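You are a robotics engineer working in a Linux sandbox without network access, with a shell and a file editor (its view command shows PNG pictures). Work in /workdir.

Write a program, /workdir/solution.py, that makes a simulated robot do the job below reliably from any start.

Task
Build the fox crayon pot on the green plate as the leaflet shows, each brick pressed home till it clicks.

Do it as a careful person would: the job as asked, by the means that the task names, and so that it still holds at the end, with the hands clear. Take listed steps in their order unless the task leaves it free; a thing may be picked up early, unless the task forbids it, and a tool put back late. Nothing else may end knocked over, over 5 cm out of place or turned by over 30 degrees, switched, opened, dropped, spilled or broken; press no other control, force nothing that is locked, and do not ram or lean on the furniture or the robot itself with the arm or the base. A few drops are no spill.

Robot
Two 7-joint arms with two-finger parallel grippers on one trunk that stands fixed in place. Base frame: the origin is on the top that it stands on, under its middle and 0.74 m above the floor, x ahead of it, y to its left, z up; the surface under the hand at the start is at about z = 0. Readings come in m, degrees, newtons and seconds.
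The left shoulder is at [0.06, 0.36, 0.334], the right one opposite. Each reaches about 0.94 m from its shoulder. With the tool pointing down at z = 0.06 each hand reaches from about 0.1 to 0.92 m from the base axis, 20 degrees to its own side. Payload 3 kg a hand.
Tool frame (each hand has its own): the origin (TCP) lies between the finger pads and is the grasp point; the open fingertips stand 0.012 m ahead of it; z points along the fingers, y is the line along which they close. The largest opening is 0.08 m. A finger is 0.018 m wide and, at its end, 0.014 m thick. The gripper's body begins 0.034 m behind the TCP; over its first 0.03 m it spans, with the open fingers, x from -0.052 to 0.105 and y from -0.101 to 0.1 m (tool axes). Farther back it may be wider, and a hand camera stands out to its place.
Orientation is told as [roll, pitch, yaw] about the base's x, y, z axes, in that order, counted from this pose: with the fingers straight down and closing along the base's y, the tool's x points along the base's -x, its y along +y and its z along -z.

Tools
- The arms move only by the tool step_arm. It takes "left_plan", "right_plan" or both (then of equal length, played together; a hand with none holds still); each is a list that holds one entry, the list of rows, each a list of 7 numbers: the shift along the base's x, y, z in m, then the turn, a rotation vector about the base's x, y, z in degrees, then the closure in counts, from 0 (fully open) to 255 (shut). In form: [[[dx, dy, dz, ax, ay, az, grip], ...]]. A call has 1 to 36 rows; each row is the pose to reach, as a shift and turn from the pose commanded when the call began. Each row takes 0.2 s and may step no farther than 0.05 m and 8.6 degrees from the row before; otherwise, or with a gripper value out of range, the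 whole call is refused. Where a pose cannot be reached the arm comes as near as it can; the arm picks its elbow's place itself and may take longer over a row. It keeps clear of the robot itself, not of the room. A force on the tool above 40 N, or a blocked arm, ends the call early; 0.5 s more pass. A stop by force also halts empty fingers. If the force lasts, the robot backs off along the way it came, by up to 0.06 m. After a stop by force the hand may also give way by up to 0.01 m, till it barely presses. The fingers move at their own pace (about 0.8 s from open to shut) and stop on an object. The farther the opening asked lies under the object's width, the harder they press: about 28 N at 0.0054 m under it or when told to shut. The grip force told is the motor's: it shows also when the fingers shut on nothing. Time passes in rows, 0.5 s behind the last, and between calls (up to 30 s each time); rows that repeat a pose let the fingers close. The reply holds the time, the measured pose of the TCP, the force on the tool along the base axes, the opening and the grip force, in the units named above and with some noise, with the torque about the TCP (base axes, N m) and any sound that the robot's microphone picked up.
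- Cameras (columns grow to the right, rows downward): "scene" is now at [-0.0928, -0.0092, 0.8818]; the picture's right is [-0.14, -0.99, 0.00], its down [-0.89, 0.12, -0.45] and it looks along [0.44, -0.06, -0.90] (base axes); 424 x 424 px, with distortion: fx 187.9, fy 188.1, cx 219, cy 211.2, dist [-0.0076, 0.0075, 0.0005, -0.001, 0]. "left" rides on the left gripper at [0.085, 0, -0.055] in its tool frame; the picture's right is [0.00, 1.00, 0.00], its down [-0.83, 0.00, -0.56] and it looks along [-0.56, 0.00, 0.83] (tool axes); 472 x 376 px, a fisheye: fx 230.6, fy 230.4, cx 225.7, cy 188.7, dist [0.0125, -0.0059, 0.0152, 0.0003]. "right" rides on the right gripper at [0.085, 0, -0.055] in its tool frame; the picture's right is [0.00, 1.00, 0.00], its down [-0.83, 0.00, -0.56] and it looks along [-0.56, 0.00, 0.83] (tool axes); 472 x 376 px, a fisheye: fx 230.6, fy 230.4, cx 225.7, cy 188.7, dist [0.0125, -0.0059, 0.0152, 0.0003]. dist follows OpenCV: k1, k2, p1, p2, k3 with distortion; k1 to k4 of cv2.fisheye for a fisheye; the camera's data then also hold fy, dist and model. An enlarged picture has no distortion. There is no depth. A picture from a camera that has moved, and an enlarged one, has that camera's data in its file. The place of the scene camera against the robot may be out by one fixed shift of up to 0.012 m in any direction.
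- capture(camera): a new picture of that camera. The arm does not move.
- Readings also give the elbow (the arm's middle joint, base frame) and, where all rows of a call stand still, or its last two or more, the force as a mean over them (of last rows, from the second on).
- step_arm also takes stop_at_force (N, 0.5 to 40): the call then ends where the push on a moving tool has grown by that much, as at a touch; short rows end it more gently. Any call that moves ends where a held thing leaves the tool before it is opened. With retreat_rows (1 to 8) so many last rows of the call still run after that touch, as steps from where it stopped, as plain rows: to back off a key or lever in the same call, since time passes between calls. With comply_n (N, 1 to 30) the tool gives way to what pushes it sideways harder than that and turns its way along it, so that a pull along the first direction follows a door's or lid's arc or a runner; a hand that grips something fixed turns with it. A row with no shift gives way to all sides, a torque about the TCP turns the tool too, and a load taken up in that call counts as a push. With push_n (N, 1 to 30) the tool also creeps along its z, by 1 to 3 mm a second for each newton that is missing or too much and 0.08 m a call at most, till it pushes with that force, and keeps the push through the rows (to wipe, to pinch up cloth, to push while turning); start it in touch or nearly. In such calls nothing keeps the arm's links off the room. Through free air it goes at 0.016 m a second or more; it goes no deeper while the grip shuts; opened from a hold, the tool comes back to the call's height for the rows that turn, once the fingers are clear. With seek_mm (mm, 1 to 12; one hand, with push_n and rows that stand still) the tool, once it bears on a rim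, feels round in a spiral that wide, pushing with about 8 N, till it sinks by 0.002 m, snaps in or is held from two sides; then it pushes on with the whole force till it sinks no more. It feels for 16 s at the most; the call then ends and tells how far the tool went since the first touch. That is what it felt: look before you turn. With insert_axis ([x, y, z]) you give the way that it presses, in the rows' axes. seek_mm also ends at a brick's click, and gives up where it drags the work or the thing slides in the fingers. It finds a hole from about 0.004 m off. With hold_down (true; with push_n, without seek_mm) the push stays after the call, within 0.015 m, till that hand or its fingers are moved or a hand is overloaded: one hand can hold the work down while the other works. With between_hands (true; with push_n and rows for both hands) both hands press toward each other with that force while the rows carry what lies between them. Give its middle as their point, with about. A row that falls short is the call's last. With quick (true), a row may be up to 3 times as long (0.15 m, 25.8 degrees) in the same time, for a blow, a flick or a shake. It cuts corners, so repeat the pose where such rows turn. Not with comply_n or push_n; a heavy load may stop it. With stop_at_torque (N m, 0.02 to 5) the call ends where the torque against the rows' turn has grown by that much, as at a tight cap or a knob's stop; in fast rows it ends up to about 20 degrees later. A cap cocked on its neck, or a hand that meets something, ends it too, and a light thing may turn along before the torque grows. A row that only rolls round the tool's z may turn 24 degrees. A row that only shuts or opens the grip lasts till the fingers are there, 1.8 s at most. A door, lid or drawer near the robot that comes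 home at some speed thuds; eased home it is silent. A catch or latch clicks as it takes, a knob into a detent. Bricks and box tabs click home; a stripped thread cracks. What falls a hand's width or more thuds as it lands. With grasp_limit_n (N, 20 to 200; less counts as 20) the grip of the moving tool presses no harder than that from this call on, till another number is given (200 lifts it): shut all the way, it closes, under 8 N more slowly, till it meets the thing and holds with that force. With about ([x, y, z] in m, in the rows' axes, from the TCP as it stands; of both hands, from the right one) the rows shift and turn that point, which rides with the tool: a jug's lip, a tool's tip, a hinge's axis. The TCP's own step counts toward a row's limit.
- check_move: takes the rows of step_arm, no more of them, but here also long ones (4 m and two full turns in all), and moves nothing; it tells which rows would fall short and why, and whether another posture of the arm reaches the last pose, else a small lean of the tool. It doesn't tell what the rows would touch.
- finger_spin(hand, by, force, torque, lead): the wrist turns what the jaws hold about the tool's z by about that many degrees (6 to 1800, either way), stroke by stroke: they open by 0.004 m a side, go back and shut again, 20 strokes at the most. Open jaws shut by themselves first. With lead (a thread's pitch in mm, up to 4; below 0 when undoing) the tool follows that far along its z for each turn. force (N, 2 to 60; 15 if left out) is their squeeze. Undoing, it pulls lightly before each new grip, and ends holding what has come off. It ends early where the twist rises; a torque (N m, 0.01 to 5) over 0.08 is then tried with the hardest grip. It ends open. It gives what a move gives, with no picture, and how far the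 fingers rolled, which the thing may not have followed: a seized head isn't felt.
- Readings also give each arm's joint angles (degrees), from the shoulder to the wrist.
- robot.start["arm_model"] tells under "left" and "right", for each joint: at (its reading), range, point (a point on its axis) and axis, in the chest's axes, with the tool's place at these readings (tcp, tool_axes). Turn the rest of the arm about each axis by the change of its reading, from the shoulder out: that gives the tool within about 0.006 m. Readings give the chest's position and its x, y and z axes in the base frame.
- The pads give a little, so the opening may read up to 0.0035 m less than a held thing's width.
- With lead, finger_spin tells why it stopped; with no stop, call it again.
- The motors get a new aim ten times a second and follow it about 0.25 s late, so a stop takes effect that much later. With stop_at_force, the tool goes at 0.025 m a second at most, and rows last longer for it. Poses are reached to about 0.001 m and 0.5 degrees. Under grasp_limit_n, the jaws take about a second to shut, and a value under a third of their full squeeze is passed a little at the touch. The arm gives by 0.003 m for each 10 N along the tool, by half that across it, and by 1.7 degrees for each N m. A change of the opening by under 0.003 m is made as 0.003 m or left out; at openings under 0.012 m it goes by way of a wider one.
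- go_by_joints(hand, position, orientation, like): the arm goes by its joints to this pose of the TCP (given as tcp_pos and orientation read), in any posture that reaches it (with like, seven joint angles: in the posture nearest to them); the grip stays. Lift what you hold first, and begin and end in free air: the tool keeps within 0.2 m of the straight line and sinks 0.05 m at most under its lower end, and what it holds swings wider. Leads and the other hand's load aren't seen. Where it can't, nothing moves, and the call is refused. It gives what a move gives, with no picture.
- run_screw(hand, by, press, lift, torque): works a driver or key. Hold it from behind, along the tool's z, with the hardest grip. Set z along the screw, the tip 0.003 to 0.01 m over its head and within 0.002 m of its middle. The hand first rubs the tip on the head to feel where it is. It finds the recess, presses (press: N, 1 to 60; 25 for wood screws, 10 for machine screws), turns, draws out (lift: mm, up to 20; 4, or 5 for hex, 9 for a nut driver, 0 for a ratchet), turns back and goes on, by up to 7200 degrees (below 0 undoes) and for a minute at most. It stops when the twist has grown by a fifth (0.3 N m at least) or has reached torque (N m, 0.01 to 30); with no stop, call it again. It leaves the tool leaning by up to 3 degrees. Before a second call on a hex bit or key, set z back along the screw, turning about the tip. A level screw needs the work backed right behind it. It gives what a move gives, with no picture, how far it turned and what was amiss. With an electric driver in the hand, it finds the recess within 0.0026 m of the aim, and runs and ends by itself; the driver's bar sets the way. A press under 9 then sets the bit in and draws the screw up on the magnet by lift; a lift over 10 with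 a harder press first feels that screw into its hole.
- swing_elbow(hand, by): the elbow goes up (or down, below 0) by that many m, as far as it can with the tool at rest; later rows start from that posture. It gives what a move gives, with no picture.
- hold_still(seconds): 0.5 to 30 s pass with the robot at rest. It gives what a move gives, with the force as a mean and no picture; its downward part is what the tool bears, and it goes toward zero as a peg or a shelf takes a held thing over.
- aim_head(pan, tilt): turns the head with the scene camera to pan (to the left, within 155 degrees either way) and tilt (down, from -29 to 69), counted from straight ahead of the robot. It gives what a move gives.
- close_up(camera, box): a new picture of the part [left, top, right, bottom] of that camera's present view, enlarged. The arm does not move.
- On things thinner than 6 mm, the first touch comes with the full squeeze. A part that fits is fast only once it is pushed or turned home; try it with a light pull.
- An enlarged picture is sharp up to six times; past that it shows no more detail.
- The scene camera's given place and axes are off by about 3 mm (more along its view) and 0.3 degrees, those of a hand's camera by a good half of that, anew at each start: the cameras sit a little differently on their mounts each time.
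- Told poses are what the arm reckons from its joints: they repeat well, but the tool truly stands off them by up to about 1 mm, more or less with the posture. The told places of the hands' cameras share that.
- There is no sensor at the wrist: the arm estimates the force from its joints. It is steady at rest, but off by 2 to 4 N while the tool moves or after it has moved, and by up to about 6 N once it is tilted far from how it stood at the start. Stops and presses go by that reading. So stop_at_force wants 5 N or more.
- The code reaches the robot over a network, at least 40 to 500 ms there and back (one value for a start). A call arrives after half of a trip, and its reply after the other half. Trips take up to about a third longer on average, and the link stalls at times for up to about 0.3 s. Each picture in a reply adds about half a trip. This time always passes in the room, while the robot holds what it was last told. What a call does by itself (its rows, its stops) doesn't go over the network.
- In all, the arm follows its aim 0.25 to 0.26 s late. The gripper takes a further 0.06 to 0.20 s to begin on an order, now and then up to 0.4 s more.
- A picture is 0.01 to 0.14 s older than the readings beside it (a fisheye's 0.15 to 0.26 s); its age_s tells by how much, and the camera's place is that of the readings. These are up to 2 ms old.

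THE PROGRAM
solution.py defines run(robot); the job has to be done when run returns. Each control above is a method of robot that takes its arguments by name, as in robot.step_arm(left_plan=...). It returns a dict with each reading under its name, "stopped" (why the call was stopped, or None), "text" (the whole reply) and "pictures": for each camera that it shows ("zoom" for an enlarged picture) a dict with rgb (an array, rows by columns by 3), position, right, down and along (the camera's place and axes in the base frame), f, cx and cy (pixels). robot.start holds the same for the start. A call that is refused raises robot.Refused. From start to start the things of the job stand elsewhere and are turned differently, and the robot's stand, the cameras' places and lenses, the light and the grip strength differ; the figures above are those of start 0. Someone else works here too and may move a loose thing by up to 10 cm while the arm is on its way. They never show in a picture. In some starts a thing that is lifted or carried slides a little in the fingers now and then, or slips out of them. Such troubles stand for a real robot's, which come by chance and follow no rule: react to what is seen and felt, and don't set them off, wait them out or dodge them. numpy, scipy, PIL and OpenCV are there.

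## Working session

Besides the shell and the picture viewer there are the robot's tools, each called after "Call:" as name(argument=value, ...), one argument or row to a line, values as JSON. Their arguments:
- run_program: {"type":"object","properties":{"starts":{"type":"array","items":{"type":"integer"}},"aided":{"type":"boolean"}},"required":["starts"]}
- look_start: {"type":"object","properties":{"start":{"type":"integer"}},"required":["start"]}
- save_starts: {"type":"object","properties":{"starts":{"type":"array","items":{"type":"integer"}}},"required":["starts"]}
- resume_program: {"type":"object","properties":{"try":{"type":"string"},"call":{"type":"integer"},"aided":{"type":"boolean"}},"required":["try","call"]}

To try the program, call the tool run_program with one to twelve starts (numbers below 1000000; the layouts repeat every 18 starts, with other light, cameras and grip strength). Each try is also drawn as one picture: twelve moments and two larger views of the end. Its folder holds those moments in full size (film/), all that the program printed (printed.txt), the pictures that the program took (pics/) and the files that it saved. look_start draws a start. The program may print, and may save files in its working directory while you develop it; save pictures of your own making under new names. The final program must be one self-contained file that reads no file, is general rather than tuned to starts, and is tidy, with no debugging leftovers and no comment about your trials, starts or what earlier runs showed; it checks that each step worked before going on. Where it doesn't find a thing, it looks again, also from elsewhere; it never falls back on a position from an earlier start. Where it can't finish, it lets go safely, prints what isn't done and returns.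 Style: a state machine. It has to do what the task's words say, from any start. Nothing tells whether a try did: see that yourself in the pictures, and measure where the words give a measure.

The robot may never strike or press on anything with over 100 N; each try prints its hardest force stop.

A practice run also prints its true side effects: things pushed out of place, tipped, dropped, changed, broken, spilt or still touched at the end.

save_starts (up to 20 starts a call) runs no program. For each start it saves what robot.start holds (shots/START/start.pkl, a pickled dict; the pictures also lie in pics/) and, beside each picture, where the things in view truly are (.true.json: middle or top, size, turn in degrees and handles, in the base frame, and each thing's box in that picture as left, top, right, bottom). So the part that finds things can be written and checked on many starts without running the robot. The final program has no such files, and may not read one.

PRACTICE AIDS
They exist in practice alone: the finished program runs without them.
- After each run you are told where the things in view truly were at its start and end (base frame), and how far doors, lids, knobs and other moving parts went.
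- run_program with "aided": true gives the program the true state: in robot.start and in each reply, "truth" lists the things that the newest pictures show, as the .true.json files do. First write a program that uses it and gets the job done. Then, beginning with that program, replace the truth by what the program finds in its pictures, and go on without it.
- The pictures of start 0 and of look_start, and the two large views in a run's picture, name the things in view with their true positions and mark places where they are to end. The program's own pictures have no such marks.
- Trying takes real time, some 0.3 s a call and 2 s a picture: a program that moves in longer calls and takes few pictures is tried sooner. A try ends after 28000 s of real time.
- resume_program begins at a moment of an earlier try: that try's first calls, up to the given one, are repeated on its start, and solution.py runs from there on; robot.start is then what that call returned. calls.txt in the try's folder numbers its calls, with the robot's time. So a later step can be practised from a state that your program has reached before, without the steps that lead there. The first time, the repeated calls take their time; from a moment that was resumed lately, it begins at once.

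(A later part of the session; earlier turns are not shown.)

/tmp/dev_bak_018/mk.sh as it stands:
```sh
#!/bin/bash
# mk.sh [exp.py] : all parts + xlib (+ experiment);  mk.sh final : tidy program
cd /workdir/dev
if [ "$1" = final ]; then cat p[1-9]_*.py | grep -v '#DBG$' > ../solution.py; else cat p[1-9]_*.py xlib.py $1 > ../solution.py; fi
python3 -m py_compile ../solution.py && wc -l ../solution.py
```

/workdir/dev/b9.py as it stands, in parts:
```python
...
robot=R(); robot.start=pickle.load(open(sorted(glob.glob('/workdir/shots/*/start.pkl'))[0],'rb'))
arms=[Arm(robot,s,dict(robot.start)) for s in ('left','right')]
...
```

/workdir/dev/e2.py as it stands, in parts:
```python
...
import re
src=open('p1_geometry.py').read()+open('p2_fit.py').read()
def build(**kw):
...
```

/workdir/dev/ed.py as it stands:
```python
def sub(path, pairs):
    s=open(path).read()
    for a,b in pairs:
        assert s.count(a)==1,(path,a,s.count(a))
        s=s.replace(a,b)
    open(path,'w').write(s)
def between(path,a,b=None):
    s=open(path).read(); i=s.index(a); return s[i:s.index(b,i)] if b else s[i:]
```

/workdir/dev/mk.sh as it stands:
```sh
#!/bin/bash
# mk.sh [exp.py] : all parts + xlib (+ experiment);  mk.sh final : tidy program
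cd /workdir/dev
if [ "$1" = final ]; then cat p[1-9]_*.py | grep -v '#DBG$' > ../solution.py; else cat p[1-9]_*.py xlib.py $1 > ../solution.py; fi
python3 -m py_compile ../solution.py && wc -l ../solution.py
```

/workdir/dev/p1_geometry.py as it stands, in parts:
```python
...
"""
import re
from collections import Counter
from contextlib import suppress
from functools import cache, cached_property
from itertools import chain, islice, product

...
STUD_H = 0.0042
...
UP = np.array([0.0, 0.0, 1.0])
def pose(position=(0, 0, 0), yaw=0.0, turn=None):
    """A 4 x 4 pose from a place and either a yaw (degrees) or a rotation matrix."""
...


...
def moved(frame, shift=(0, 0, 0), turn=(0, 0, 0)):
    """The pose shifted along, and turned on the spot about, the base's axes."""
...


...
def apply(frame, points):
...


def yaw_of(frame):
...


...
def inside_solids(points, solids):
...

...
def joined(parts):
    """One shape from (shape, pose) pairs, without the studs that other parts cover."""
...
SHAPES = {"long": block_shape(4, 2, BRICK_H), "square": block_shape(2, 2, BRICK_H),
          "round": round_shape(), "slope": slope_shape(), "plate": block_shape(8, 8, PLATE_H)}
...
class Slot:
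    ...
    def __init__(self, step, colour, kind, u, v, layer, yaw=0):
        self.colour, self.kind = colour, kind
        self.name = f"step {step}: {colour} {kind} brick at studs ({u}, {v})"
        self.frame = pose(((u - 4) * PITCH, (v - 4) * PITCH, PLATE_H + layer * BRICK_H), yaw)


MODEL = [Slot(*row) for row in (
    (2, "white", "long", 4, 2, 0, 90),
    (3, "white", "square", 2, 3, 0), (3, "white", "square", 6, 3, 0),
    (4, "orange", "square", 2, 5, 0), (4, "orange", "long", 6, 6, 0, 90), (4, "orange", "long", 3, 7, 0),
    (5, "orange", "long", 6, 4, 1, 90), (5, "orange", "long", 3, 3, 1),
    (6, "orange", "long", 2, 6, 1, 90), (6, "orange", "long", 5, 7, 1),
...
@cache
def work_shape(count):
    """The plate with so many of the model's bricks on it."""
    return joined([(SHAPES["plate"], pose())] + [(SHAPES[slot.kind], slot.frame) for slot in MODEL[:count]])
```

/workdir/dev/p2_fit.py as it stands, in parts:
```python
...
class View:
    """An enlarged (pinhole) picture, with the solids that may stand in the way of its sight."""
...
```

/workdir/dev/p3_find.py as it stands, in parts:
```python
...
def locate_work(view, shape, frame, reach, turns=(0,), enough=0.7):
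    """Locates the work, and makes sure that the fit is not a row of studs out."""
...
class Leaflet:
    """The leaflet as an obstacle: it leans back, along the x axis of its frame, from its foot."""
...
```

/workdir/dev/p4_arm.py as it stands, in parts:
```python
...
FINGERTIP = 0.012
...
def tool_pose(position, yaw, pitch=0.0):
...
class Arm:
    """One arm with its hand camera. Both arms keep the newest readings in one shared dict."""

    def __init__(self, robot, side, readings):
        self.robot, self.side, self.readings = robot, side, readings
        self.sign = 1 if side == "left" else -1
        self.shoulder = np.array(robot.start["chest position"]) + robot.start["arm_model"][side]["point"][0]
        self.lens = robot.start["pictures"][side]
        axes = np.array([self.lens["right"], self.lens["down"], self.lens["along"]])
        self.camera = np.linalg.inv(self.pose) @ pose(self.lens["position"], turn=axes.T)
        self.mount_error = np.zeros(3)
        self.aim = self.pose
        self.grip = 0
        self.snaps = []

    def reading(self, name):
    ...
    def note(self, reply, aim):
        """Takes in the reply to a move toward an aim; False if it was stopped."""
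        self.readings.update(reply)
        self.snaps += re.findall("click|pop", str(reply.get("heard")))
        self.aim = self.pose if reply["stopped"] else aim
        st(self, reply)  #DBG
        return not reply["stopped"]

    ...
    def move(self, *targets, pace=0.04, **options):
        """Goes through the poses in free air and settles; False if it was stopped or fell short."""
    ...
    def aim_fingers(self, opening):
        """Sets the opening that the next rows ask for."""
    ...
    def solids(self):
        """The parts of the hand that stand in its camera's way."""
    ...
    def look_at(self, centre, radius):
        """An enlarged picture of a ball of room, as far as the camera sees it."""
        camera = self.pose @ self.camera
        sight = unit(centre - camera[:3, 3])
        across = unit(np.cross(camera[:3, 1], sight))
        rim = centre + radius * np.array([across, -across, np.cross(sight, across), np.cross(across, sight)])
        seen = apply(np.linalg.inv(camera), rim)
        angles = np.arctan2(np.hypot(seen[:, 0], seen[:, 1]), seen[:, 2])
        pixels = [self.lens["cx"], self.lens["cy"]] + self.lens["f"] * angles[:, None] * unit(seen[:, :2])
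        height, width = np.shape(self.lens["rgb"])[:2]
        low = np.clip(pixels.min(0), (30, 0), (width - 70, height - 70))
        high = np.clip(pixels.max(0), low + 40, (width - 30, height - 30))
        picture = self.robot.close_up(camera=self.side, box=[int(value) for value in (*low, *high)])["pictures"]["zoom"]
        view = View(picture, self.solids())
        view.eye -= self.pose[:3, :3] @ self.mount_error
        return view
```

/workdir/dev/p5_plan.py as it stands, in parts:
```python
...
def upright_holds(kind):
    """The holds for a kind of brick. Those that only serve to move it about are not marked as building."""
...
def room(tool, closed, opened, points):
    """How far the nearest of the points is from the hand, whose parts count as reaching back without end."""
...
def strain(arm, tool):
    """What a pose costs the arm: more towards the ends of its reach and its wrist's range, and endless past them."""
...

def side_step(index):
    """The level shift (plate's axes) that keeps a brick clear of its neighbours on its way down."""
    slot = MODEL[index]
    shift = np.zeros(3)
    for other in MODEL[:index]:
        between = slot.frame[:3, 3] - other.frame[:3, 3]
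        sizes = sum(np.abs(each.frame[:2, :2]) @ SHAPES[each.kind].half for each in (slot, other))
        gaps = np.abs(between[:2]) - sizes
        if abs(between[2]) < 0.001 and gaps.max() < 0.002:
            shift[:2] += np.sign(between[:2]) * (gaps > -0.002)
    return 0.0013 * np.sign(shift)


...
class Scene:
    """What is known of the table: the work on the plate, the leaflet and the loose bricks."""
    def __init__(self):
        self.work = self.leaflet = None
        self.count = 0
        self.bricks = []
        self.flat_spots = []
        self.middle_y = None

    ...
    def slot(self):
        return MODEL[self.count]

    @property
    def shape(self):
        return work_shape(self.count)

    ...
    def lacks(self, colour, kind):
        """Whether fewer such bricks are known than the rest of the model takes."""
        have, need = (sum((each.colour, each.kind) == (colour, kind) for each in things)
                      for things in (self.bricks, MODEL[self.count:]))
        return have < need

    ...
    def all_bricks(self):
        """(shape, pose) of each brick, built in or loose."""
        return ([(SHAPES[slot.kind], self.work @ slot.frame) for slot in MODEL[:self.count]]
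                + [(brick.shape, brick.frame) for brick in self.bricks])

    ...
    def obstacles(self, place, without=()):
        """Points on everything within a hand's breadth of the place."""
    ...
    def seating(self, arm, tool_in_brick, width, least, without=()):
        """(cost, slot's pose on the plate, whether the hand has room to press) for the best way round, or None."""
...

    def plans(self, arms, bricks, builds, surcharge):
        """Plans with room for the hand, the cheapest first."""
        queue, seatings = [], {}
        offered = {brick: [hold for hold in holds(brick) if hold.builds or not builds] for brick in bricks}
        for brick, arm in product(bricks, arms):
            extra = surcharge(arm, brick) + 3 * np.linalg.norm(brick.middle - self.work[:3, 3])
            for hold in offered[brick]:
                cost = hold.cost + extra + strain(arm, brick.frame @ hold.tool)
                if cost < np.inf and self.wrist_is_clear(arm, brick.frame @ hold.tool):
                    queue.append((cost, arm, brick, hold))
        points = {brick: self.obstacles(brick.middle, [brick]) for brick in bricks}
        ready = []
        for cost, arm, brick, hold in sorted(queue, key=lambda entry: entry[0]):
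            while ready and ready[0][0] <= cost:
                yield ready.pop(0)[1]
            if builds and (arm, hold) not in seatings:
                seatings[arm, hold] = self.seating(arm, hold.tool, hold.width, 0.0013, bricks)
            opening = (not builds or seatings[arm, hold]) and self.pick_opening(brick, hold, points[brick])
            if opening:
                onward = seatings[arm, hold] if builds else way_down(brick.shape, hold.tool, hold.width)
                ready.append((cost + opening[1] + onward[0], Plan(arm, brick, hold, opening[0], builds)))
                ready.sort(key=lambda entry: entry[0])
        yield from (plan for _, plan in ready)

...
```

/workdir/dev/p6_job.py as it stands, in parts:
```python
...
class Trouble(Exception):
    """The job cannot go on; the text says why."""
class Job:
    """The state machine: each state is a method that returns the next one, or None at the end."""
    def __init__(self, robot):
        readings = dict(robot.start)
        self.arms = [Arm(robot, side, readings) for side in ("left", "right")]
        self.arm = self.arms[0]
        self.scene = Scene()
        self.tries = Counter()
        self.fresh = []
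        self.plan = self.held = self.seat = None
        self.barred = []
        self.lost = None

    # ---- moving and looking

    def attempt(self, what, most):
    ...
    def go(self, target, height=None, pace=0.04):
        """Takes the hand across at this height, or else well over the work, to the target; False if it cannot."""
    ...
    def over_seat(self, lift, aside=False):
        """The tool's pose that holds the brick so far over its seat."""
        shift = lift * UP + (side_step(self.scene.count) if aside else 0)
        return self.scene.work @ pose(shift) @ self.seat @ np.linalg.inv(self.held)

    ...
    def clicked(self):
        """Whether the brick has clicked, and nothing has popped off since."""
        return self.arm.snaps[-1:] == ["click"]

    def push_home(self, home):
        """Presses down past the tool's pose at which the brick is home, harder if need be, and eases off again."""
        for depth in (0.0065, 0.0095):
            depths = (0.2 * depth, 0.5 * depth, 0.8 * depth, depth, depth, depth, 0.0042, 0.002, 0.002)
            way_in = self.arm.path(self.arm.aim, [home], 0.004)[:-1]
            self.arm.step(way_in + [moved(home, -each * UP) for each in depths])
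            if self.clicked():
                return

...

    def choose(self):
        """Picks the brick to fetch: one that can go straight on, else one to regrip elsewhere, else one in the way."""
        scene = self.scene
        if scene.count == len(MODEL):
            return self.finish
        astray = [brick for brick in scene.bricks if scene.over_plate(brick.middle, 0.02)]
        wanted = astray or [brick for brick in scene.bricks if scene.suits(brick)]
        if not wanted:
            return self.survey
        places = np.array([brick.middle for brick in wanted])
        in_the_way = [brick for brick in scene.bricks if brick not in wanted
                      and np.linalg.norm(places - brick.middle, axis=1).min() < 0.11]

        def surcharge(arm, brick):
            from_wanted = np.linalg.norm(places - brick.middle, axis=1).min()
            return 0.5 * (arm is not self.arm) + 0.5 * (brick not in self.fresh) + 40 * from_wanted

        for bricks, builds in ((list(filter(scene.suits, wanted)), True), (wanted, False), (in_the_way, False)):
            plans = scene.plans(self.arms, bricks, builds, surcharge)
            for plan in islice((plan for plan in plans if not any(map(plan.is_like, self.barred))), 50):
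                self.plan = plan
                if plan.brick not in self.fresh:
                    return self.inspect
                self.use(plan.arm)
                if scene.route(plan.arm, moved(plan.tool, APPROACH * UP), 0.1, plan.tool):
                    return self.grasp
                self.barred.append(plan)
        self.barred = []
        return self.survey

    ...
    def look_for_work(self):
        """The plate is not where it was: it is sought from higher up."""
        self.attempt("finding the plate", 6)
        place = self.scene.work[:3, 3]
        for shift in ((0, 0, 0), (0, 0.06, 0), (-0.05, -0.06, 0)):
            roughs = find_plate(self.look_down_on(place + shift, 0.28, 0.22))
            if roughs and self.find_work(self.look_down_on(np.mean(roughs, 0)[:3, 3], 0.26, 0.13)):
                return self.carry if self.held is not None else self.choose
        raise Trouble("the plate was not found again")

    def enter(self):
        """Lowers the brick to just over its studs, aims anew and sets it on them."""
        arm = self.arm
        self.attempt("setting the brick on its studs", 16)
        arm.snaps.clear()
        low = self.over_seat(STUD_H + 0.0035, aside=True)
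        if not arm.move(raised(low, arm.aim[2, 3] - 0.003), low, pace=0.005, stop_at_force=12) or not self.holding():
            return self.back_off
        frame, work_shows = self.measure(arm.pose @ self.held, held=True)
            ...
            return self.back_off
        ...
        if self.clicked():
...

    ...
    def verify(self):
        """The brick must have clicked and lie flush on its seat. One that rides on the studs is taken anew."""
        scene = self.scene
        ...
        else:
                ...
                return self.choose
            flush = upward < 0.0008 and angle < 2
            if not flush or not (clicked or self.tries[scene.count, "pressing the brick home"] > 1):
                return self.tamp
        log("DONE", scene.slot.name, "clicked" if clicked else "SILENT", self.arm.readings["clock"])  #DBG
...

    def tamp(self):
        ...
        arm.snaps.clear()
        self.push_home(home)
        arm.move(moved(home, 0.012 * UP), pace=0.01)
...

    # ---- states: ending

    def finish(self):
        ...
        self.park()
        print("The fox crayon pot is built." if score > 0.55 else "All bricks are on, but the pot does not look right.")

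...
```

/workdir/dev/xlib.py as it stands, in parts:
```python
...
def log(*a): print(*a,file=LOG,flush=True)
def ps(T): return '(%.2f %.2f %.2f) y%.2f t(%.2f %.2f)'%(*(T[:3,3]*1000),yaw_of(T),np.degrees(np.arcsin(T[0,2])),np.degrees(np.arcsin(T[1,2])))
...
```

```bash
cd /workdir/dev; python3 - <<'EOF'
from ed import *
sub('p1_geometry.py',[
("import re\n",""),
("from contextlib import suppress\n","from contextlib import suppress\nfrom copy import copy\n"),
("chain, islice, product","chain, islice, permutations, product"),
("self.colour, self.kind = colour, kind\n        self.name","self.step, self.colour, self.kind = step, colour, kind\n        self.name"),
('''def work_shape(count):
    """The plate with so many of the model's bricks on it."""
    return joined([(SHAPES["plate"], pose())] + [(SHAPES[slot.kind], slot.frame) for slot in MODEL[:count]])''',
'''def work_shape(slots):
    """The plate with bricks in these slots."""
    return joined([(SHAPES["plate"], pose())] + [(SHAPES[slot.kind], slot.frame) for slot in slots])'''),
])
sub('p4_arm.py',[
("        self.snaps = []\n",""),
('''        self.snaps += re.findall("click|pop", str(reply.get("heard")))\n''',
'''        heard = str(reply.get("heard"))
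        self.readings["clicks"] += heard.count("click") - heard.count("pop")
'''),
('''"""One arm with its hand camera. Both arms keep the newest readings in one shared dict."""''',
 '''"""One arm with its hand camera. Both arms keep the newest readings, and the clicks less the pops, in one dict."""'''),
])
sub('p5_plan.py',[
("def side_step(index):","def side_step(slot, built):"),
("    slot = MODEL[index]\n",""),
("for other in MODEL[:index]:","for other in built:"),
("        self.count = 0\n","        self.slots, self.count = list(MODEL), 0\n"),
('''        return MODEL[self.count]
''','''        return self.slots[self.count]

    @property
    def built(self):
        return tuple(self.slots[:self.count])
'''),
("work_shape(self.count)","work_shape(self.built)"),
("(self.bricks, MODEL[self.count:])","(self.bricks, self.slots[self.count:])"),
("for slot in MODEL[:self.count]]","for slot in self.built]"),
('''    def plans(self, arms, bricks, builds, surcharge):''',
'''    def has_room_for(self, arms, slots, creep):
        """Whether a hand could fill these slots in turn, even with the plate so much nearer to the leaflet."""
        ahead = copy(self)
        ahead.work, ahead.slots = moved(self.work, creep * self.leaflet.frame[:3, 0]), self.built + slots
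        for ahead.count in range(self.count, len(ahead.slots)):
            if not any(hold.builds and ahead.seating(arm, hold.tool, hold.width, 0.0013, self.bricks)
                       for hold, arm in product(upright_holds(ahead.slot.kind), arms)):
                return False
        return True

    def order_step(self, arms):
        """Orders what is left of the leaflet's present step so that the hand has room; False if no order does."""
        step = [slot for slot in self.slots[self.count:] if slot.step == self.slot.step]
        for creep, order in product((0.012, 0.004, 0), permutations(step)):
            if self.has_room_for(arms, order, creep):
                self.slots[self.count:self.count + len(step)] = order
                return True
        return False

    def tamping_poses(self, arm, slot):
        """Tool poses that have the shut fingertips on the free studs of a built brick, the handiest first."""
        studs = SHAPES[slot.kind].studs
        studs = studs[~inside_solids(apply(slot.frame, studs + 0.002 * UP), self.shape.solids)]
        if len(studs) == 0:
            return []
        spot = apply(self.work @ slot.frame, studs.mean(0) + (STUD_H + FINGERTIP) * UP)
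        tools = [tool_pose(spot, yaw_of(self.work) + turn) for turn in (0, 90, 180, 270)]
        tools = [tool for tool in tools if room(moved(tool, 0.003 * UP), 0, 0, self.obstacles(spot)) > 0.0025]
        return sorted((tool for tool in tools if strain(arm, tool) < np.inf), key=lambda tool: strain(arm, tool))

    def plans(self, arms, bricks, builds, surcharge):'''),
])
sub('p6_job.py',[
("readings = dict(robot.start)","readings = dict(robot.start, clicks=0)"),
("side_step(self.scene.count)","side_step(self.scene.slot, self.scene.built)"),
('''        """Whether the brick has clicked, and nothing has popped off since."""
        return self.arm.snaps[-1:] == ["click"]''',
'''        """Whether a click was heard for the present brick, and one more for each brick that has popped loose."""
        return self.arm.readings["clicks"] > 0'''),
('''    def push_home(self, home):
        """Presses down past the tool's pose at which the brick is home, harder if need be, and eases off again."""
        for depth in (0.0065, 0.0095):''','''    def push_home(self, home, strokes=(0.0065, 0.0095)):
        """Presses down past the tool's pose at which the brick is home, harder if need be, and eases off again."""
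        for depth in strokes:'''),
('''        if scene.count == len(MODEL):
            return self.finish
        astray''','''        astray'''),
('''    def choose(self):
''','''    def next_brick(self):
        if self.scene.count == len(MODEL):
            return self.finish
        if not self.scene.order_step(self.arms):
            raise Trouble("the hand has no room to build where the plate stands")
        log("NEXT", self.scene.slot.name, "SWAPPED" * (self.scene.slot is not MODEL[self.scene.count]))  #DBG
        return self.choose

    def choose(self):
'''),
("return self.carry if self.held is not None else self.choose","return self.carry if self.held is not None else self.next_brick"),
('''        arm.snaps.clear()
        low = ''','''        low = '''),
('''        """The brick must have clicked and lie flush on its seat. One that rides on the studs is taken anew."""''',
 '''        """The brick must lie flush on its seat. One that rides on the studs is taken anew."""'''),
('''            flush = upward < 0.0008 and angle < 2
            if not flush or not (clicked or self.tries[scene.count, "pressing the brick home"] > 1):
                return self.tamp''',
'''            flush = upward < 0.0008 and angle < 2
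            if not flush or not (clicked or self.tries[scene.count, "pressing the brick home"]):
                return self.tamp'''),
('''        self.barred = []
        self.arm.snaps.clear()
        return self.choose
''','''        self.barred = []
        return self.secure
'''),
('''        arm.snaps.clear()
        self.push_home(home)''','''        self.push_home(home)'''),
('''    # ---- states: ending
''','''    def secure(self):
        """A brick that has popped loose looks no different: while a click is missing, the nearest ones are pressed."""
        arm, scene = self.arm, self.scene
        for slot in sorted(scene.built[:-1], key=lambda slot: np.linalg.norm((slot.frame - self.seat)[:2, 3])):
            for home in [] if self.clicked() else scene.tamping_poses(arm, slot):
                arm.aim_fingers(0)
                if self.go(moved(home, 0.012 * UP)):
                    self.push_home(home, strokes=(0.005,))
                    arm.move(moved(home, 0.012 * UP), pace=0.01)
                    log("   SECURE", slot.name, arm.readings["clicks"])  #DBG
                    break
        if not self.clicked():
            self.doubts.append(f"a click is missing at or near {scene.built[-1].name}")
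        arm.readings["clicks"] = 0
        return self.next_brick

    # ---- states: ending
'''),
("        self.lost = None\n\n    # ---- moving","        self.lost = None\n        self.doubts = []\n\n    # ---- moving"),
('''        print("The fox crayon pot is built." if score > 0.55 else "All bricks are on, but the pot does not look right.")''',
'''        doubts = self.doubts + ["the pot does not look right"] * int(score < 0.55)
        print(f"All bricks are on, but {'; '.join(doubts)}." if doubts else "The fox crayon pot is built.")'''),
])
EOF
grep -n "snaps\|re\.\(find\|search\|match\)" p*.py xlib.py; ./mk.sh final; awk 'length>120' ../solution.py; ./mk.sh
cat > b16.py <<'EOF'
from b9 import *
rng=np.random.default_rng(int(sys.argv[1]))
for it in range(int(sys.argv[2])):
    yaw=rng.uniform(-135,-45); ly=rng.uniform(-5,5); y=rng.uniform(-.25,.25); lx=rng.uniform(0.44,0.54)
    d=0.064*(abs(np.cos(np.radians(yaw-ly)))+abs(np.sin(np.radians(yaw-ly))))+rng.uniform(0,0.05)
    s=Scene(); s.work=pose((lx-d,y,0),yaw); s.middle_y=y; s.leaflet=Leaflet(pose((lx,y,0),ly),0.232)
    t=time.time(); bad=[]; notamp=set()
    for s.count in range(20):
        if not s.order_step(arms): bad.append(s.slot.name)
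    t=time.time()-t
    for s.count in (6,11,15,17,20):
        for q in s.built:
            free=(~inside_solids(apply(q.frame,SHAPES[q.kind].studs+0.002*UP),s.shape.solids)).any()
            if free and not s.tamping_poses(arms[int(y<0)],q): notamp.add((s.count,MODEL.index(q)))
    print('yaw %.0f d %.3f x %.3f y %.2f'%(yaw,d,lx-d,y),[MODEL.index(q) for i,q in enumerate(s.slots) if q is not MODEL[i]],bad,sorted(notamp),'%.1fs'%t,flush=True)
EOF
export OMP_NUM_THREADS=1; (python3 b16.py 1 14 > /tmp/o1 & python3 b16.py 2 14 > /tmp/o2; wait); cat /tmp/o1 /tmp/o2
```

```text
2083 ../solution.py
2143 ../solution.py
yaw -89 d 0.083 x 0.452 y -0.18 [5, 4, 9, 8, 12, 11] [] [(15, 6), (15, 7), (20, 12)] 2.2s
yaw -97 d 0.076 x 0.419 y -0.05 [5, 4, 9, 8, 12, 11] [] [(15, 6), (15, 7), (20, 12)] 2.1s
yaw -67 d 0.099 x 0.420 y -0.09 [5, 4, 9, 8] [] [(15, 6), (15, 7)] 1.5s
yaw -94 d 0.078 x 0.383 y -0.05 [5, 4, 9, 8, 12, 11] [] [(15, 6), (15, 7), (20, 12)] 2.4s
yaw -67 d 0.133 x 0.405 y -0.01 [] [] [(15, 6), (15, 7)] 0.5s
yaw -70 d 0.130 x 0.326 y -0.11 [] [] [(15, 6), (15, 7)] 0.5s
yaw -89 d 0.100 x 0.417 y 0.06 [5, 4, 9, 8, 12, 11] [] [(15, 6), (15, 7)] 2.1s
yaw -52 d 0.094 x 0.392 y 0.01 [] [] [(15, 6), (15, 7)] 1.0s
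yaw -77 d 0.115 x 0.351 y 0.05 [5, 4, 9, 8] [] [(15, 6), (15, 7)] 1.4s
yaw -89 d 0.106 x 0.349 y 0.13 [5, 4, 9, 8, 12, 11] [] [(15, 6), (15, 7)] 2.0s
yaw -74 d 0.087 x 0.433 y -0.15 [5, 4, 9, 8, 12, 11] [] [(15, 6), (15, 7)] 2.4s
yaw -128 d 0.114 x 0.414 y 0.18 [] [] [(15, 6), (15, 7)] 0.6s
yaw -110 d 0.120 x 0.392 y 0.07 [5, 4] [] [(15, 6), (15, 7)] 1.0s
yaw -110 d 0.128 x 0.393 y 0.07 [] [] [(15, 6), (15, 7)] 0.6s
yaw -111 d 0.112 x 0.338 y 0.16 [5, 4] [] [(15, 6), (15, 7)] 1.1s
yaw -69 d 0.117 x 0.350 y -0.22 [5, 4] [] [(15, 6), (15, 7)] 1.2s
yaw -84 d 0.094 x 0.412 y -0.03 [5, 4, 9, 8, 12, 11] [] [(15, 6), (15, 7)] 2.0s
yaw -78 d 0.081 x 0.398 y 0.09 [5, 4, 9, 8, 12, 11] [] [(15, 6), (15, 7), (20, 12)] 2.3s
yaw -104 d 0.093 x 0.424 y 0.20 [5, 4, 9, 8, 12, 11] [] [(15, 6), (15, 7), (20, 12)] 2.6s
yaw -52 d 0.095 x 0.356 y 0.10 [5, 4] [] [(15, 6), (15, 7)] 1.4s
yaw -117 d 0.120 x 0.405 y 0.09 [] [] [(15, 6), (15, 7)] 0.7s
yaw -98 d 0.095 x 0.431 y 0.05 [5, 4, 9, 8, 12, 11] [] [(15, 6), (15, 7), (20, 12)] 2.1s
yaw -55 d 0.124 x 0.366 y 0.16 [] [] [(15, 6), (15, 7)] 0.5s
yaw -104 d 0.080 x 0.370 y -0.14 [5, 4, 9, 8, 12, 11] [] [(15, 6), (15, 7), (20, 12)] 2.3s
yaw -72 d 0.100 x 0.423 y 0.20 [5, 4, 9, 8] [] [(15, 6), (15, 7)] 1.4s
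yaw -47 d 0.100 x 0.381 y 0.13 [] [] [(15, 6), (15, 7)] 0.7s
yaw -120 d 0.087 x 0.365 y 0.05 [5, 4, 9, 8, 12, 11] [] [(15, 6), (15, 7), (20, 12)] 2.5s
yaw -60 d 0.120 x 0.369 y -0.02 [] [] [(15, 6), (15, 7)] 0.5s
```

```bash
cd /workdir/dev; python3 - <<'EOF'
from ed import *
sub('p5_plan.py',[
('''        for ahead.count in range(self.count, len(ahead.slots)):
            if not any(hold.builds and ahead.seating(arm, hold.tool, hold.width, 0.0013, self.bricks)
                       for hold, arm in product(upright_holds(ahead.slot.kind), arms)):
                return False
        return True
''','''        for slot in slots:
            if not any(hold.builds and ahead.seating(arm, hold.tool, hold.width, 0.0013, self.bricks)
                       for hold, arm in product(upright_holds(slot.kind), arms)):
                return False
            ahead.count += 1
        return True
''')])
sub('p6_job.py',[
('''        if not self.clicked():
            self.doubts.append(f"a click is missing at or near {scene.built[-1].name}")
''','''        self.missing_clicks += 1 - arm.readings["clicks"]
'''),
("self.doubts = []","self.missing_clicks = 0"),
('''        doubts = self.doubts + ["the pot does not look right"] * int(score < 0.55)
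        print(f"All bricks are on, but {'; '.join(doubts)}." if doubts else "The fox crayon pot is built.")''',
'''        if score < 0.55:
            print("All bricks are on, but the pot does not look right.")
        elif self.missing_clicks > 0:
            print(f"All bricks are on, but {self.missing_clicks} of them may not have clicked home.")
        else:
            print("The fox crayon pot is built.")'''),
])
sub('p4_arm.py',[
('''        picture = self.robot.close_up(camera=self.side, box=[int(value) for value in (*low, *high)])["pictures"]["zoom"]
        view = View(picture, self.solids())
''','''        reply = self.robot.close_up(camera=self.side, box=[int(value) for value in (*low, *high)])
        if reply.get("heard") or "heard" in reply["text"]: log("HEARD IN PICTURE", reply["text"])  #DBG
        view = View(reply["pictures"]["zoom"], self.solids())
''')])
EOF
cat > exp_secure.py <<'EOF'

_secure = Job.secure
def secure(self):
    if self.scene.count in (6, 11, 17, 20):
        self.arm.readings["clicks"] -= 1
        log("SABOTAGE click", ps(self.scene.work))
    return _secure(self)
Job.secure = secure
EOF
./mk.sh exp_secure.py; cat an.sh
```

```text
2156 ../solution.py
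#!/bin/bash
# an.sh run... : anomalies only
for r in "$@"; do echo "== $r"; grep -nE 'elbow|stopped|LOST|UNSEEN|SILENT|BACK OFF|thud|pop|check |^survey|^inspect \[\]|MOVES|find_work|miss [0-9]{2}|miss [5-9]' $r/log.txt | sed -E 's/  +/ /g; s/\(the readings.*//; s/ hand would fall short//; s/the force on the tool/force/' | cut -c1-${W:-170} | head -${N:-40}; done
```

Call:
run_program(
  starts=[28],
)

```text
start 28: the program ran to its end; ended at 1255 s after 823 calls; force stops 1, the hardest at 44 N; side effects: none; picture: runs/042_start28/film.png
truly, at the start (base frame, m): green base plate middle [0.354, -0.029, 0.005], turned -12.0 degrees; white two-by-four brick middle [0.417, -0.172, 0.018], turned 8.0 degrees; white two-by-two brick middle [0.406, -0.228, 0.018], turned -128.0 degrees; white two-by-two brick middle [0.089, -0.246, 0.012], turned 128.0 degrees; orange two-by-two brick middle [0.344, -0.286, 0.018], turned 105.0 degrees; orange two-by-four brick middle [0.273, -0.184, 0.018], turned -160.0 degrees; orange two-by-four brick middle [0.362, 0.129, 0.018], turned -19.0 degrees; orange two-by-four brick middle [0.261, -0.415, 0.018], turned -101.0 degrees; orange two-by-four brick middle [0.178, 0.198, 0.018], turned 46.0 degrees; orange two-by-four brick middle [0.414, 0.228, 0.018], turned 53.0 degrees; orange two-by-four brick middle [0.267, -0.308, 0.018], turned -90.0 degrees; black round brick middle [0.254, 0.187, 0.018], turned 4.0 degrees; orange two-by-two brick middle [0.268, 0.251, 0.018], turned -91.0 degrees; orange two-by-four brick middle [0.294, 0.323, 0.018], turned -84.0 degrees; orange two-by-four brick middle [0.33, 0.203, 0.018], turned 93.0 degrees; orange two-by-two brick middle [0.196, -0.33, 0.018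], turned -116.0 degrees
truly, at the end (base frame, m): green base plate middle [0.366, -0.017, 0.005], turned -13.0 degrees; white two-by-four brick middle [0.334, -0.01, 0.018], turned 167.0 degrees; white two-by-two brick middle [0.357, 0.018, 0.018], turned -103.0 degrees; white two-by-two brick middle [0.343, -0.045, 0.018], turned 77.0 degrees; orange two-by-two brick middle [0.388, 0.011, 0.018], turned -103.0 degrees; orange two-by-four brick middle [0.358, -0.048, 0.037], turned -13.0 degrees; orange two-by-four brick middle [0.416, -0.012, 0.018], turned -103.0 degrees; orange two-by-four brick middle [0.416, -0.012, 0.057], turned -103.0 degrees; orange two-by-four brick middle [0.39, -0.055, 0.057], turned -13.0 degrees; orange two-by-four brick middle [0.409, -0.043, 0.037], turned 77.0 degrees; orange two-by-four brick middle [0.404, 0.007, 0.037], turned -13.0 degrees; black round brick middle [0.319, -0.006, 0.037], turned 77.0 degrees; orange two-by-two brick middle [0.388, 0.011, 0.057], turned -103.0 degrees; orange two-by-four brick middle [0.354, 0.002, 0.037], turned -103.0 degrees; orange two-by-four brick middle [0.39, -0.055, 0.018], turned 167.0 degrees; orange two-by-two brick middle [0.35, -0.013, 0.057], turned -103.0 degrees
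All bricks are on, but 4 of them may not have clicked home.
```

```bash
cd /workdir/runs; grep -n "SWAPPED\|SECURE\|SABOTAGE\|HEARD\|> tamp\|ERROR" 042_start28/log.txt | cut -c1-120; N=30 ../dev/an.sh 042_start28
```

```text
209:NEXT step 4: orange long brick at studs (3, 7) SWAPPED
235:NEXT step 4: orange long brick at studs (6, 6) SWAPPED
255:> tamp 475s
262:SABOTAGE click (358.04 -22.95 0.16) y-102.40 t(-0.11 -0.20)
264:   SECURE step 3: white square brick at studs (6, 3) 0
265:   SECURE step 4: orange long brick at studs (3, 7) 0
266:   SECURE step 4: orange square brick at studs (2, 5) 0
268:   SECURE step 2: white long brick at studs (4, 2) 0
269:   SECURE step 3: white square brick at studs (2, 3) 0
323:NEXT step 6: orange long brick at studs (5, 7) SWAPPED
350:NEXT step 6: orange long brick at studs (2, 6) SWAPPED
405:SABOTAGE click (361.25 -22.00 0.26) y-103.14 t(-0.32 -0.18)
406:   SECURE step 5: orange long brick at studs (3, 3) 0
408:   SECURE step 5: orange long brick at studs (6, 4) -1
410:   SECURE step 6: orange long brick at studs (2, 6) 0
411:   SECURE step 6: orange long brick at studs (5, 7) 0
466:> tamp 853s
572:> tamp 1013s
615:> tamp 1096s
622:SABOTAGE click (361.95 -19.09 0.34) y-102.95 t(-0.04 0.13)
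623:   SECURE step 9: orange square brick at studs (4, 3) 0
624:   SECURE step 7: black round brick at studs (4, 1) 0
625:   SECURE step 8: orange long brick at studs (6, 6) 0
626:   SECURE step 10: blue round brick at studs (2, 3) 0
627:   SECURE step 8: orange square brick at studs (2, 5) 0
628:   SECURE step 8: orange long brick at studs (3, 7) 0
716:SABOTAGE click (364.77 -19.47 0.21) y-103.23 t(0.05 0.09)
718:   SECURE step 8: orange long brick at studs (3, 7) 0
720:   SECURE step 8: orange long brick at studs (6, 6) 0
722:   SECURE step 8: orange square brick at studs (2, 5) 0
724:   SECURE step 9: orange square brick at studs (4, 3) 0
725:   SECURE step 11: brown slope brick at studs (2, 3) 0
726:   SECURE step 11: brown slope brick at studs (6, 3) 0
727:   SECURE step 7: black round brick at studs (4, 1) 0
== 042_start28
9:find_work (355.97 -27.91 -4.11) y-102.12 t(0.01 -0.17) [np.float64(0.87)]
31:survey [('blackround', 1), ('blueround', 2), ('brownslope', 2), ('orangelong', 8), ('orangesquare', 3), ('whitelong', 1), ('whiteround', 1), ('whitesquare', 2)]
71: BACK OFF
117:grasp right MOVES blue round hold (3.59 3.59 22.88) y45.00 t(17.39 17.39) w 31.7 open 47.7 stretch 0.223 wind -12
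119: 200.7 right [0.078, -0.1613, 0.0574] miss 36.8 F [-0.6, -2.1, -0.3] w 0.0479 [81.1, -1.1, 8.1, 173.5, -20.0, 33.6, -9.7]
126:grasp right MOVES blue round hold (5.07 0.00 22.88) y0.00 t(25.00 0.00) w 31.7 open 47.7 stretch 0.234 wind -56
135: elbow right [0.022, -0.476, 0.6369] [0.1049, -0.1737, 0.2601]
137: check left (99.55 -237.24 30.15) y37.28 t(-25.00 -19.54) 8 left: row 7, 8 (row 7: the arm would meet the robot's body; short by 0.024 m and 0.0 degrees; no clear pos
138: check left (99.55 -237.24 30.15) y37.28 t(-25.00 -19.54) 9 left: row 8, 9 (row 8: the arm would meet the robot's body; short by 0.024 m and 0.0 degrees; no clear pos
140: check right (82.96 -237.61 29.52) y-51.52 t(29.86 -41.04) 6 right: row 4, 5, 6 (row 4: the arm would meet the robot's body; short by 0.018 m and 3.0 degrees; no clea
141: check right (82.96 -237.61 29.52) y-51.52 t(29.86 -41.04) 10 right: row 8, 9, 10 (row 8: the arm would meet the robot's body; short by 0.02 m and 9.0 degrees; no cle
142: check right (96.75 -239.40 29.50) y-143.12 t(-40.61 -30.48) 6 right: row 4, 5, 6 (row 4: the arm would meet the robot's body; short by 0.053 m and 7.0 degrees; no cl
143: check right (96.75 -239.40 29.50) y-143.12 t(-40.61 -30.48) 8 right: row 6, 7, 8 (row 6: the arm would meet the robot's body; short by 0.008 m and 2.0 degrees; no cl
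145: check left (82.96 -237.61 29.52) y-51.52 t(29.86 -41.04) 8 left: row 6, 7, 8 (row 6: the arm would meet the robot's body; short by 0.036 m and 12.0 degrees; no clear
146: check left (82.96 -237.61 29.52) y-51.52 t(29.86 -41.04) 11 left: row 8, 9, 10, 11 (row 8: the arm would meet the robot's body; short by 0.008 m and 4.0 degrees; no 
148: check right (94.93 -237.59 29.48) y-127.87 t(-29.96 -41.17) 6 right: row 4, 5, 6 (row 4: the arm would meet the robot's body; short by 0.018 m and 2.0 degrees; anoth
149: check right (94.93 -237.59 29.48) y-127.87 t(-29.96 -41.17) 8 right: row 7, 8 (row 7: the arm would meet the robot's body; short by 0.02 m and 0.0 degrees; another p
150: check right (85.18 -236.32 29.50) y-66.73 t(18.23 -49.80) 6 right: row 4, 5, 6 (row 4: the arm would meet the robot's body; short by 0.062 m and 11.0 degrees; no cle
151: check right (85.18 -236.32 29.50) y-66.73 t(18.23 -49.80) 9 right: row 7, 8, 9 (row 7: the arm would meet the robot's body; short by 0.004 m and 2.0 degrees; no clea
153:grasp right MOVES white square hold (8.51 4.91 27.46) y30.00 t(45.19 24.18) w 43.3 open 59.3 stretch 0.274 wind -53
157: 257.0 right [0.1688, 0.0148, 0.0461] miss 0.0 F [0.1, -1.0, 0.5] w 0.0305 stopped in row 4 (right hand): force changed by as much as was asked; the commanded pose no
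161:inspect []
357: check right (266.79 -292.22 27.30) y-89.96 t(-0.86 -13.84) 4 right: row 3 (row 3: joint 4 at its end (1 is at the shoulder); short by 0.009 m and 0.0 degrees; anothe
358: check right (266.79 -292.22 27.30) y-89.96 t(-0.86 -13.84) 6 right: row 5 (row 5: joint 4 at its end (1 is at the shoulder); short by 0.009 m and 0.0 degrees; anothe
399: 627.6 right [0.3137, -0.0111, 0.0451] miss 0.0 F [-2.0, -1.1, -0.3] w 0.0305 click stopped in row 6 (right hand): force passed its limit at 44 N 
407: 644.4 right [0.3533, -0.053, 0.0615] miss 2.4 F [-1.3, -2.3, 8.3] w 0.0 pop 
509:grasp right MOVES orange square hold (-0.00 -13.36 28.15) y90.00 t(-0.00 -32.00) w 31.7 open 47.7 stretch 0.196 wind 100
511: check right (164.92 2.52 35.15) y-106.13 t(8.46 30.60) 7 right: row 7 (row 7: the arm would meet the robot's body; short by 0.012 m and 0.0 degrees; another posture 
512: check right (164.92 2.52 35.15) y-106.13 t(8.46 30.60) 10 right: row 8 (row 8: the arm would meet the robot's body; short by 0.062 m and 18.0 degrees; another postur
523: 852.7 right [0.3043, -0.0103, 0.0982] miss 0.0 F [-0.5, -1.3, -1.2] w 0.0 stopped in row 11 (right hand): the held thing left the tool; the commanded pose is now the
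```

```bash
cd /workdir/runs/042_start28; for r in 62,82 153,168 392,412 519,540; do sed -n ${r}p log.txt | grep -v gains | cut -c1-215; echo ...; done
```

```text
   measure 0.86 0.86 rel (0.06 0.14 35.68) y-0.07 t(-0.20 -0.21) held (-0.14 0.09 -19.81) y0.02 t(-0.17 -0.25) work (354.37 -29.07 0.24) y-102.21 t(-0.09 -0.25)
> enter 159s
   measure 0.91 0.89 rel (-0.34 0.05 7.57) y-0.00 t(0.12 0.20) held (0.26 0.08 -19.26) y0.06 t(-0.12 -0.12) work (354.19 -29.11 0.75) y-102.24 t(-0.19 -0.14)
       141.9 right [0.3237, -0.0217, 0.0303] miss 3.6 F [-1.6, -2.4, 9.7] w 0.0308   
   measure 0.91 0.91 rel (-0.50 -0.08 3.91) y0.06 t(-0.56 -0.19) held (-0.12 0.26 -19.74) y0.07 t(-0.50 -0.22) work (354.62 -28.62 0.33) y-102.19 t(-0.19 -0.13)
> back_off 167s
   BACK OFF
   measure 0.88 0.91 rel (0.37 0.02 2.83) y0.10 t(-0.39 -0.29) held (0.21 0.26 -19.71) y0.08 t(-0.68 -0.22) work (355.44 -28.57 9.61) y-102.22 t(-0.12 -0.04)
   measure 0.88 0.91 rel (0.34 0.01 2.85) y0.10 t(-0.35 -0.31) held (-0.04 0.22 -19.77) y0.11 t(-0.55 -0.23) work (355.32 -28.37 1.34) y-102.19 t(-0.11 -0.05)
> press 175s
       152.1 right [0.3237, -0.0215, 0.0264] miss 1.0 F [0.0, -1.9, 0.5] w 0.0308 click  
> verify 185s
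   measure 0.93 0.91 rel (0.20 0.05 -0.12) y0.11 t(-0.19 -0.15) held (0.44 0.67 -49.24) y0.16 t(-0.59 -0.31) work (355.21 -28.47 0.49) y-102.05 t(-0.22 -0.10)
DONE step 2: white long brick at studs (4, 2) clicked 154.8
> secure 186s
...
grasp right MOVES white square hold (8.51 4.91 27.46) y30.00 t(45.19 24.18) w 43.3 open 59.3 stretch 0.274 wind -53
   close (88.78 -245.65 0.17) y37.53 t(0.04 0.70) 0.90 [-0.1  0.1 -2. ]
> set_down 289s
set_down (160.00 10.00 7.00) y-0.11 t(0.00 -0.00)
       257.0 right [0.1688, 0.0148, 0.0461] miss 0.0 F [0.1, -1.0, 0.5] w 0.0305  stopped in row 4 (right hand): the force on the tool changed by as much as was asked; the commanded pose now lies on the row's line, 
> choose 298s
> inspect 298s
   joints right [18.9, -7.8, 58.0, 153.5, 13.1, 31.2, -9.6] -> [70.7, -4.4, 4.2, 153.8, 0.7, 30.4, -0.6] 2.5s
inspect []
> seek 305s
> choose 305s
> grasp 306s
grasp right builds white square hold (0.00 0.00 20.20) y90.00 t(0.00 0.00) w 31.7 open 47.7 stretch 0.318 wind 2
   close (168.63 15.36 -0.27) y29.98 t(0.01 -0.28) 0.92 [-0.4  1.  -0.5]
> carry 314s
...
> enter 724s
   measure 0.77 0.87 rel (1.00 0.83 7.88) y0.13 t(-0.22 -0.24) held (0.58 0.53 -19.90) y-89.85 t(-0.10 0.11) work (360.06 -22.19 0.33) y-103.27 t(-0.20 -0.25)
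       625.1 right [0.3138, -0.0111, 0.0474] miss 1.2 F [-1.5, -2.5, 6.4] w 0.0305   
   measure 0.83 0.87 rel (0.09 -0.32 2.71) y0.04 t(0.16 0.80) held (-0.82 0.08 -18.89) y-89.78 t(0.65 0.18) work (361.16 -22.32 0.32) y-103.22 t(-0.20 -0.20)
> press 733s
       627.6 right [0.3137, -0.0111, 0.0451] miss 0.0 F [-2.0, -1.1, -0.3] w 0.0305 click stopped in row 6 (right hand): the force on the tool passed its limit at 44 N (the readings are from after the stop); the com
> verify 739s
   measure 0.88 0.89 rel (-0.01 0.81 -0.69) y0.20 t(0.28 -0.45) held (0.22 0.74 -49.76) y-89.54 t(0.21 -0.03) work (361.25 -22.00 0.26) y-103.14 t(-0.32 -0.18)
DONE step 7: black round brick at studs (4, 1) clicked 630.3
> secure 740s
SABOTAGE click (361.25 -22.00 0.26) y-103.14 t(-0.32 -0.18)
   SECURE step 5: orange long brick at studs (3, 3) 0
       644.4 right [0.3533, -0.053, 0.0615] miss 2.4 F [-1.3, -2.3, 8.3] w 0.0 pop  
   SECURE step 5: orange long brick at studs (6, 4) -1
       650.6 right [0.4, 0.0021, 0.0617] miss 2.3 F [-1.5, -1.1, 4.3] w 0.0 click  
   SECURE step 6: orange long brick at studs (2, 6) 0
   SECURE step 6: orange long brick at studs (5, 7) 0
> next_brick 764s
...
> grasp 938s
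grasp right builds orange square hold (0.00 0.00 20.20) y90.00 t(0.00 0.00) w 31.7 open 47.7 stretch 0.317 wind -0
   close (168.66 11.25 -0.51) y28.58 t(-0.06 -0.39) 0.91 [-0.2  0.7 -0.6]
> carry 943s
       852.7 right [0.3043, -0.0103, 0.0982] miss 0.0 F [-0.5, -1.3, -1.2] w 0.0  stopped in row 11 (right hand): the held thing left the tool; the commanded pose is now the measured one 
> slipped 946s
LOST (304.34 -10.23 78.00) y-3.20 t(-0.11 -0.19)
> seek 947s
   joints right [27.4, -6.5, 27.8, 143.6, 4.3, 42.5, -3.2] -> [55.2, -5.7, -0.1, 143.5, -0.2, 42.4, 0.0] 1.7s
> choose 951s
> inspect 951s
inspect [('orange', 'square', '(254.98 3.91 0.17) y10.59 t(-0.45 0.14)', np.float64(0.87))]
> choose 954s
> grasp 955s
grasp right builds orange square hold (0.00 0.00 20.20) y0.00 t(0.00 0.00) w 31.7 open 47.7 stretch 0.342 wind -96
   close (255.71 4.55 -0.41) y10.73 t(-0.22 0.34) 0.93 [ 0.7  0.6 -0.6]
> carry 960s
   measure 0.87 0.77 rel (0.21 0.88 33.59) y-0.37 t(0.00 -0.03) held (0.14 0.53 -19.45) y0.03 t(0.19 0.16) work (361.55 -20.06 0.41) y-102.89 t(-0.16 0.13)
> enter 966s
   measure 0.91 0.82 rel (-0.36 1.20 7.98) y-0.00 t(0.04 0.12) held (-0.01 -0.03 -19.79) y-0.15 t(0.23 0.29) work (361.82 -20.00 0.28) y-102.95 t(-0.15 0.12)
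...
```

```bash
cd /workdir/dev; python3 - <<'EOF'
from ed import *
old=between('p6_job.py','    def secure(self):','    # ---- states: ending')
new='''    def secure(self):
        """A brick that has popped loose looks no different: while a click is missing, the nearest ones are pressed."""
        arm, scene = self.arm, self.scene
        if scene.count == len(MODEL):
            arm.readings["clicks"] -= self.missing_clicks
            self.missing_clicks = 0
        nearest = sorted(scene.built[:-1], key=lambda slot: np.linalg.norm((slot.frame - self.seat)[:2, 3]))
        for depth, slot in product((0.005, 0.007, 0.009), nearest + [scene.built[-1]]):
            if self.clicked():
                break
            for home in scene.tamping_poses(arm, slot):
                arm.aim_fingers(0)
                if self.go(moved(home, 0.012 * UP)):
                    self.push_home(home, strokes=(depth,))
                    arm.move(moved(home, 0.012 * UP), pace=0.01)
                    frame, score = locate_work(arm.look_at(home[:3, 3], 0.08), scene.shape, scene.work, 0.005)
                    scene.work = frame if score > 0.55 else scene.work
                    log("   SECURE", slot.name, arm.readings["clicks"], ps(frame), "%.2f" % score)  #DBG
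                    break
        self.missing_clicks = max(0, self.missing_clicks + 1 - arm.readings["clicks"])
        arm.readings["clicks"] = 0
        return self.next_brick

'''
sub('p6_job.py',[(old,new)])
EOF
sed -i 's/in (6, 11, 17, 20)/in (11, 17)/' exp_secure.py; ./mk.sh exp_secure.py
```

```text
2164 ../solution.py
```

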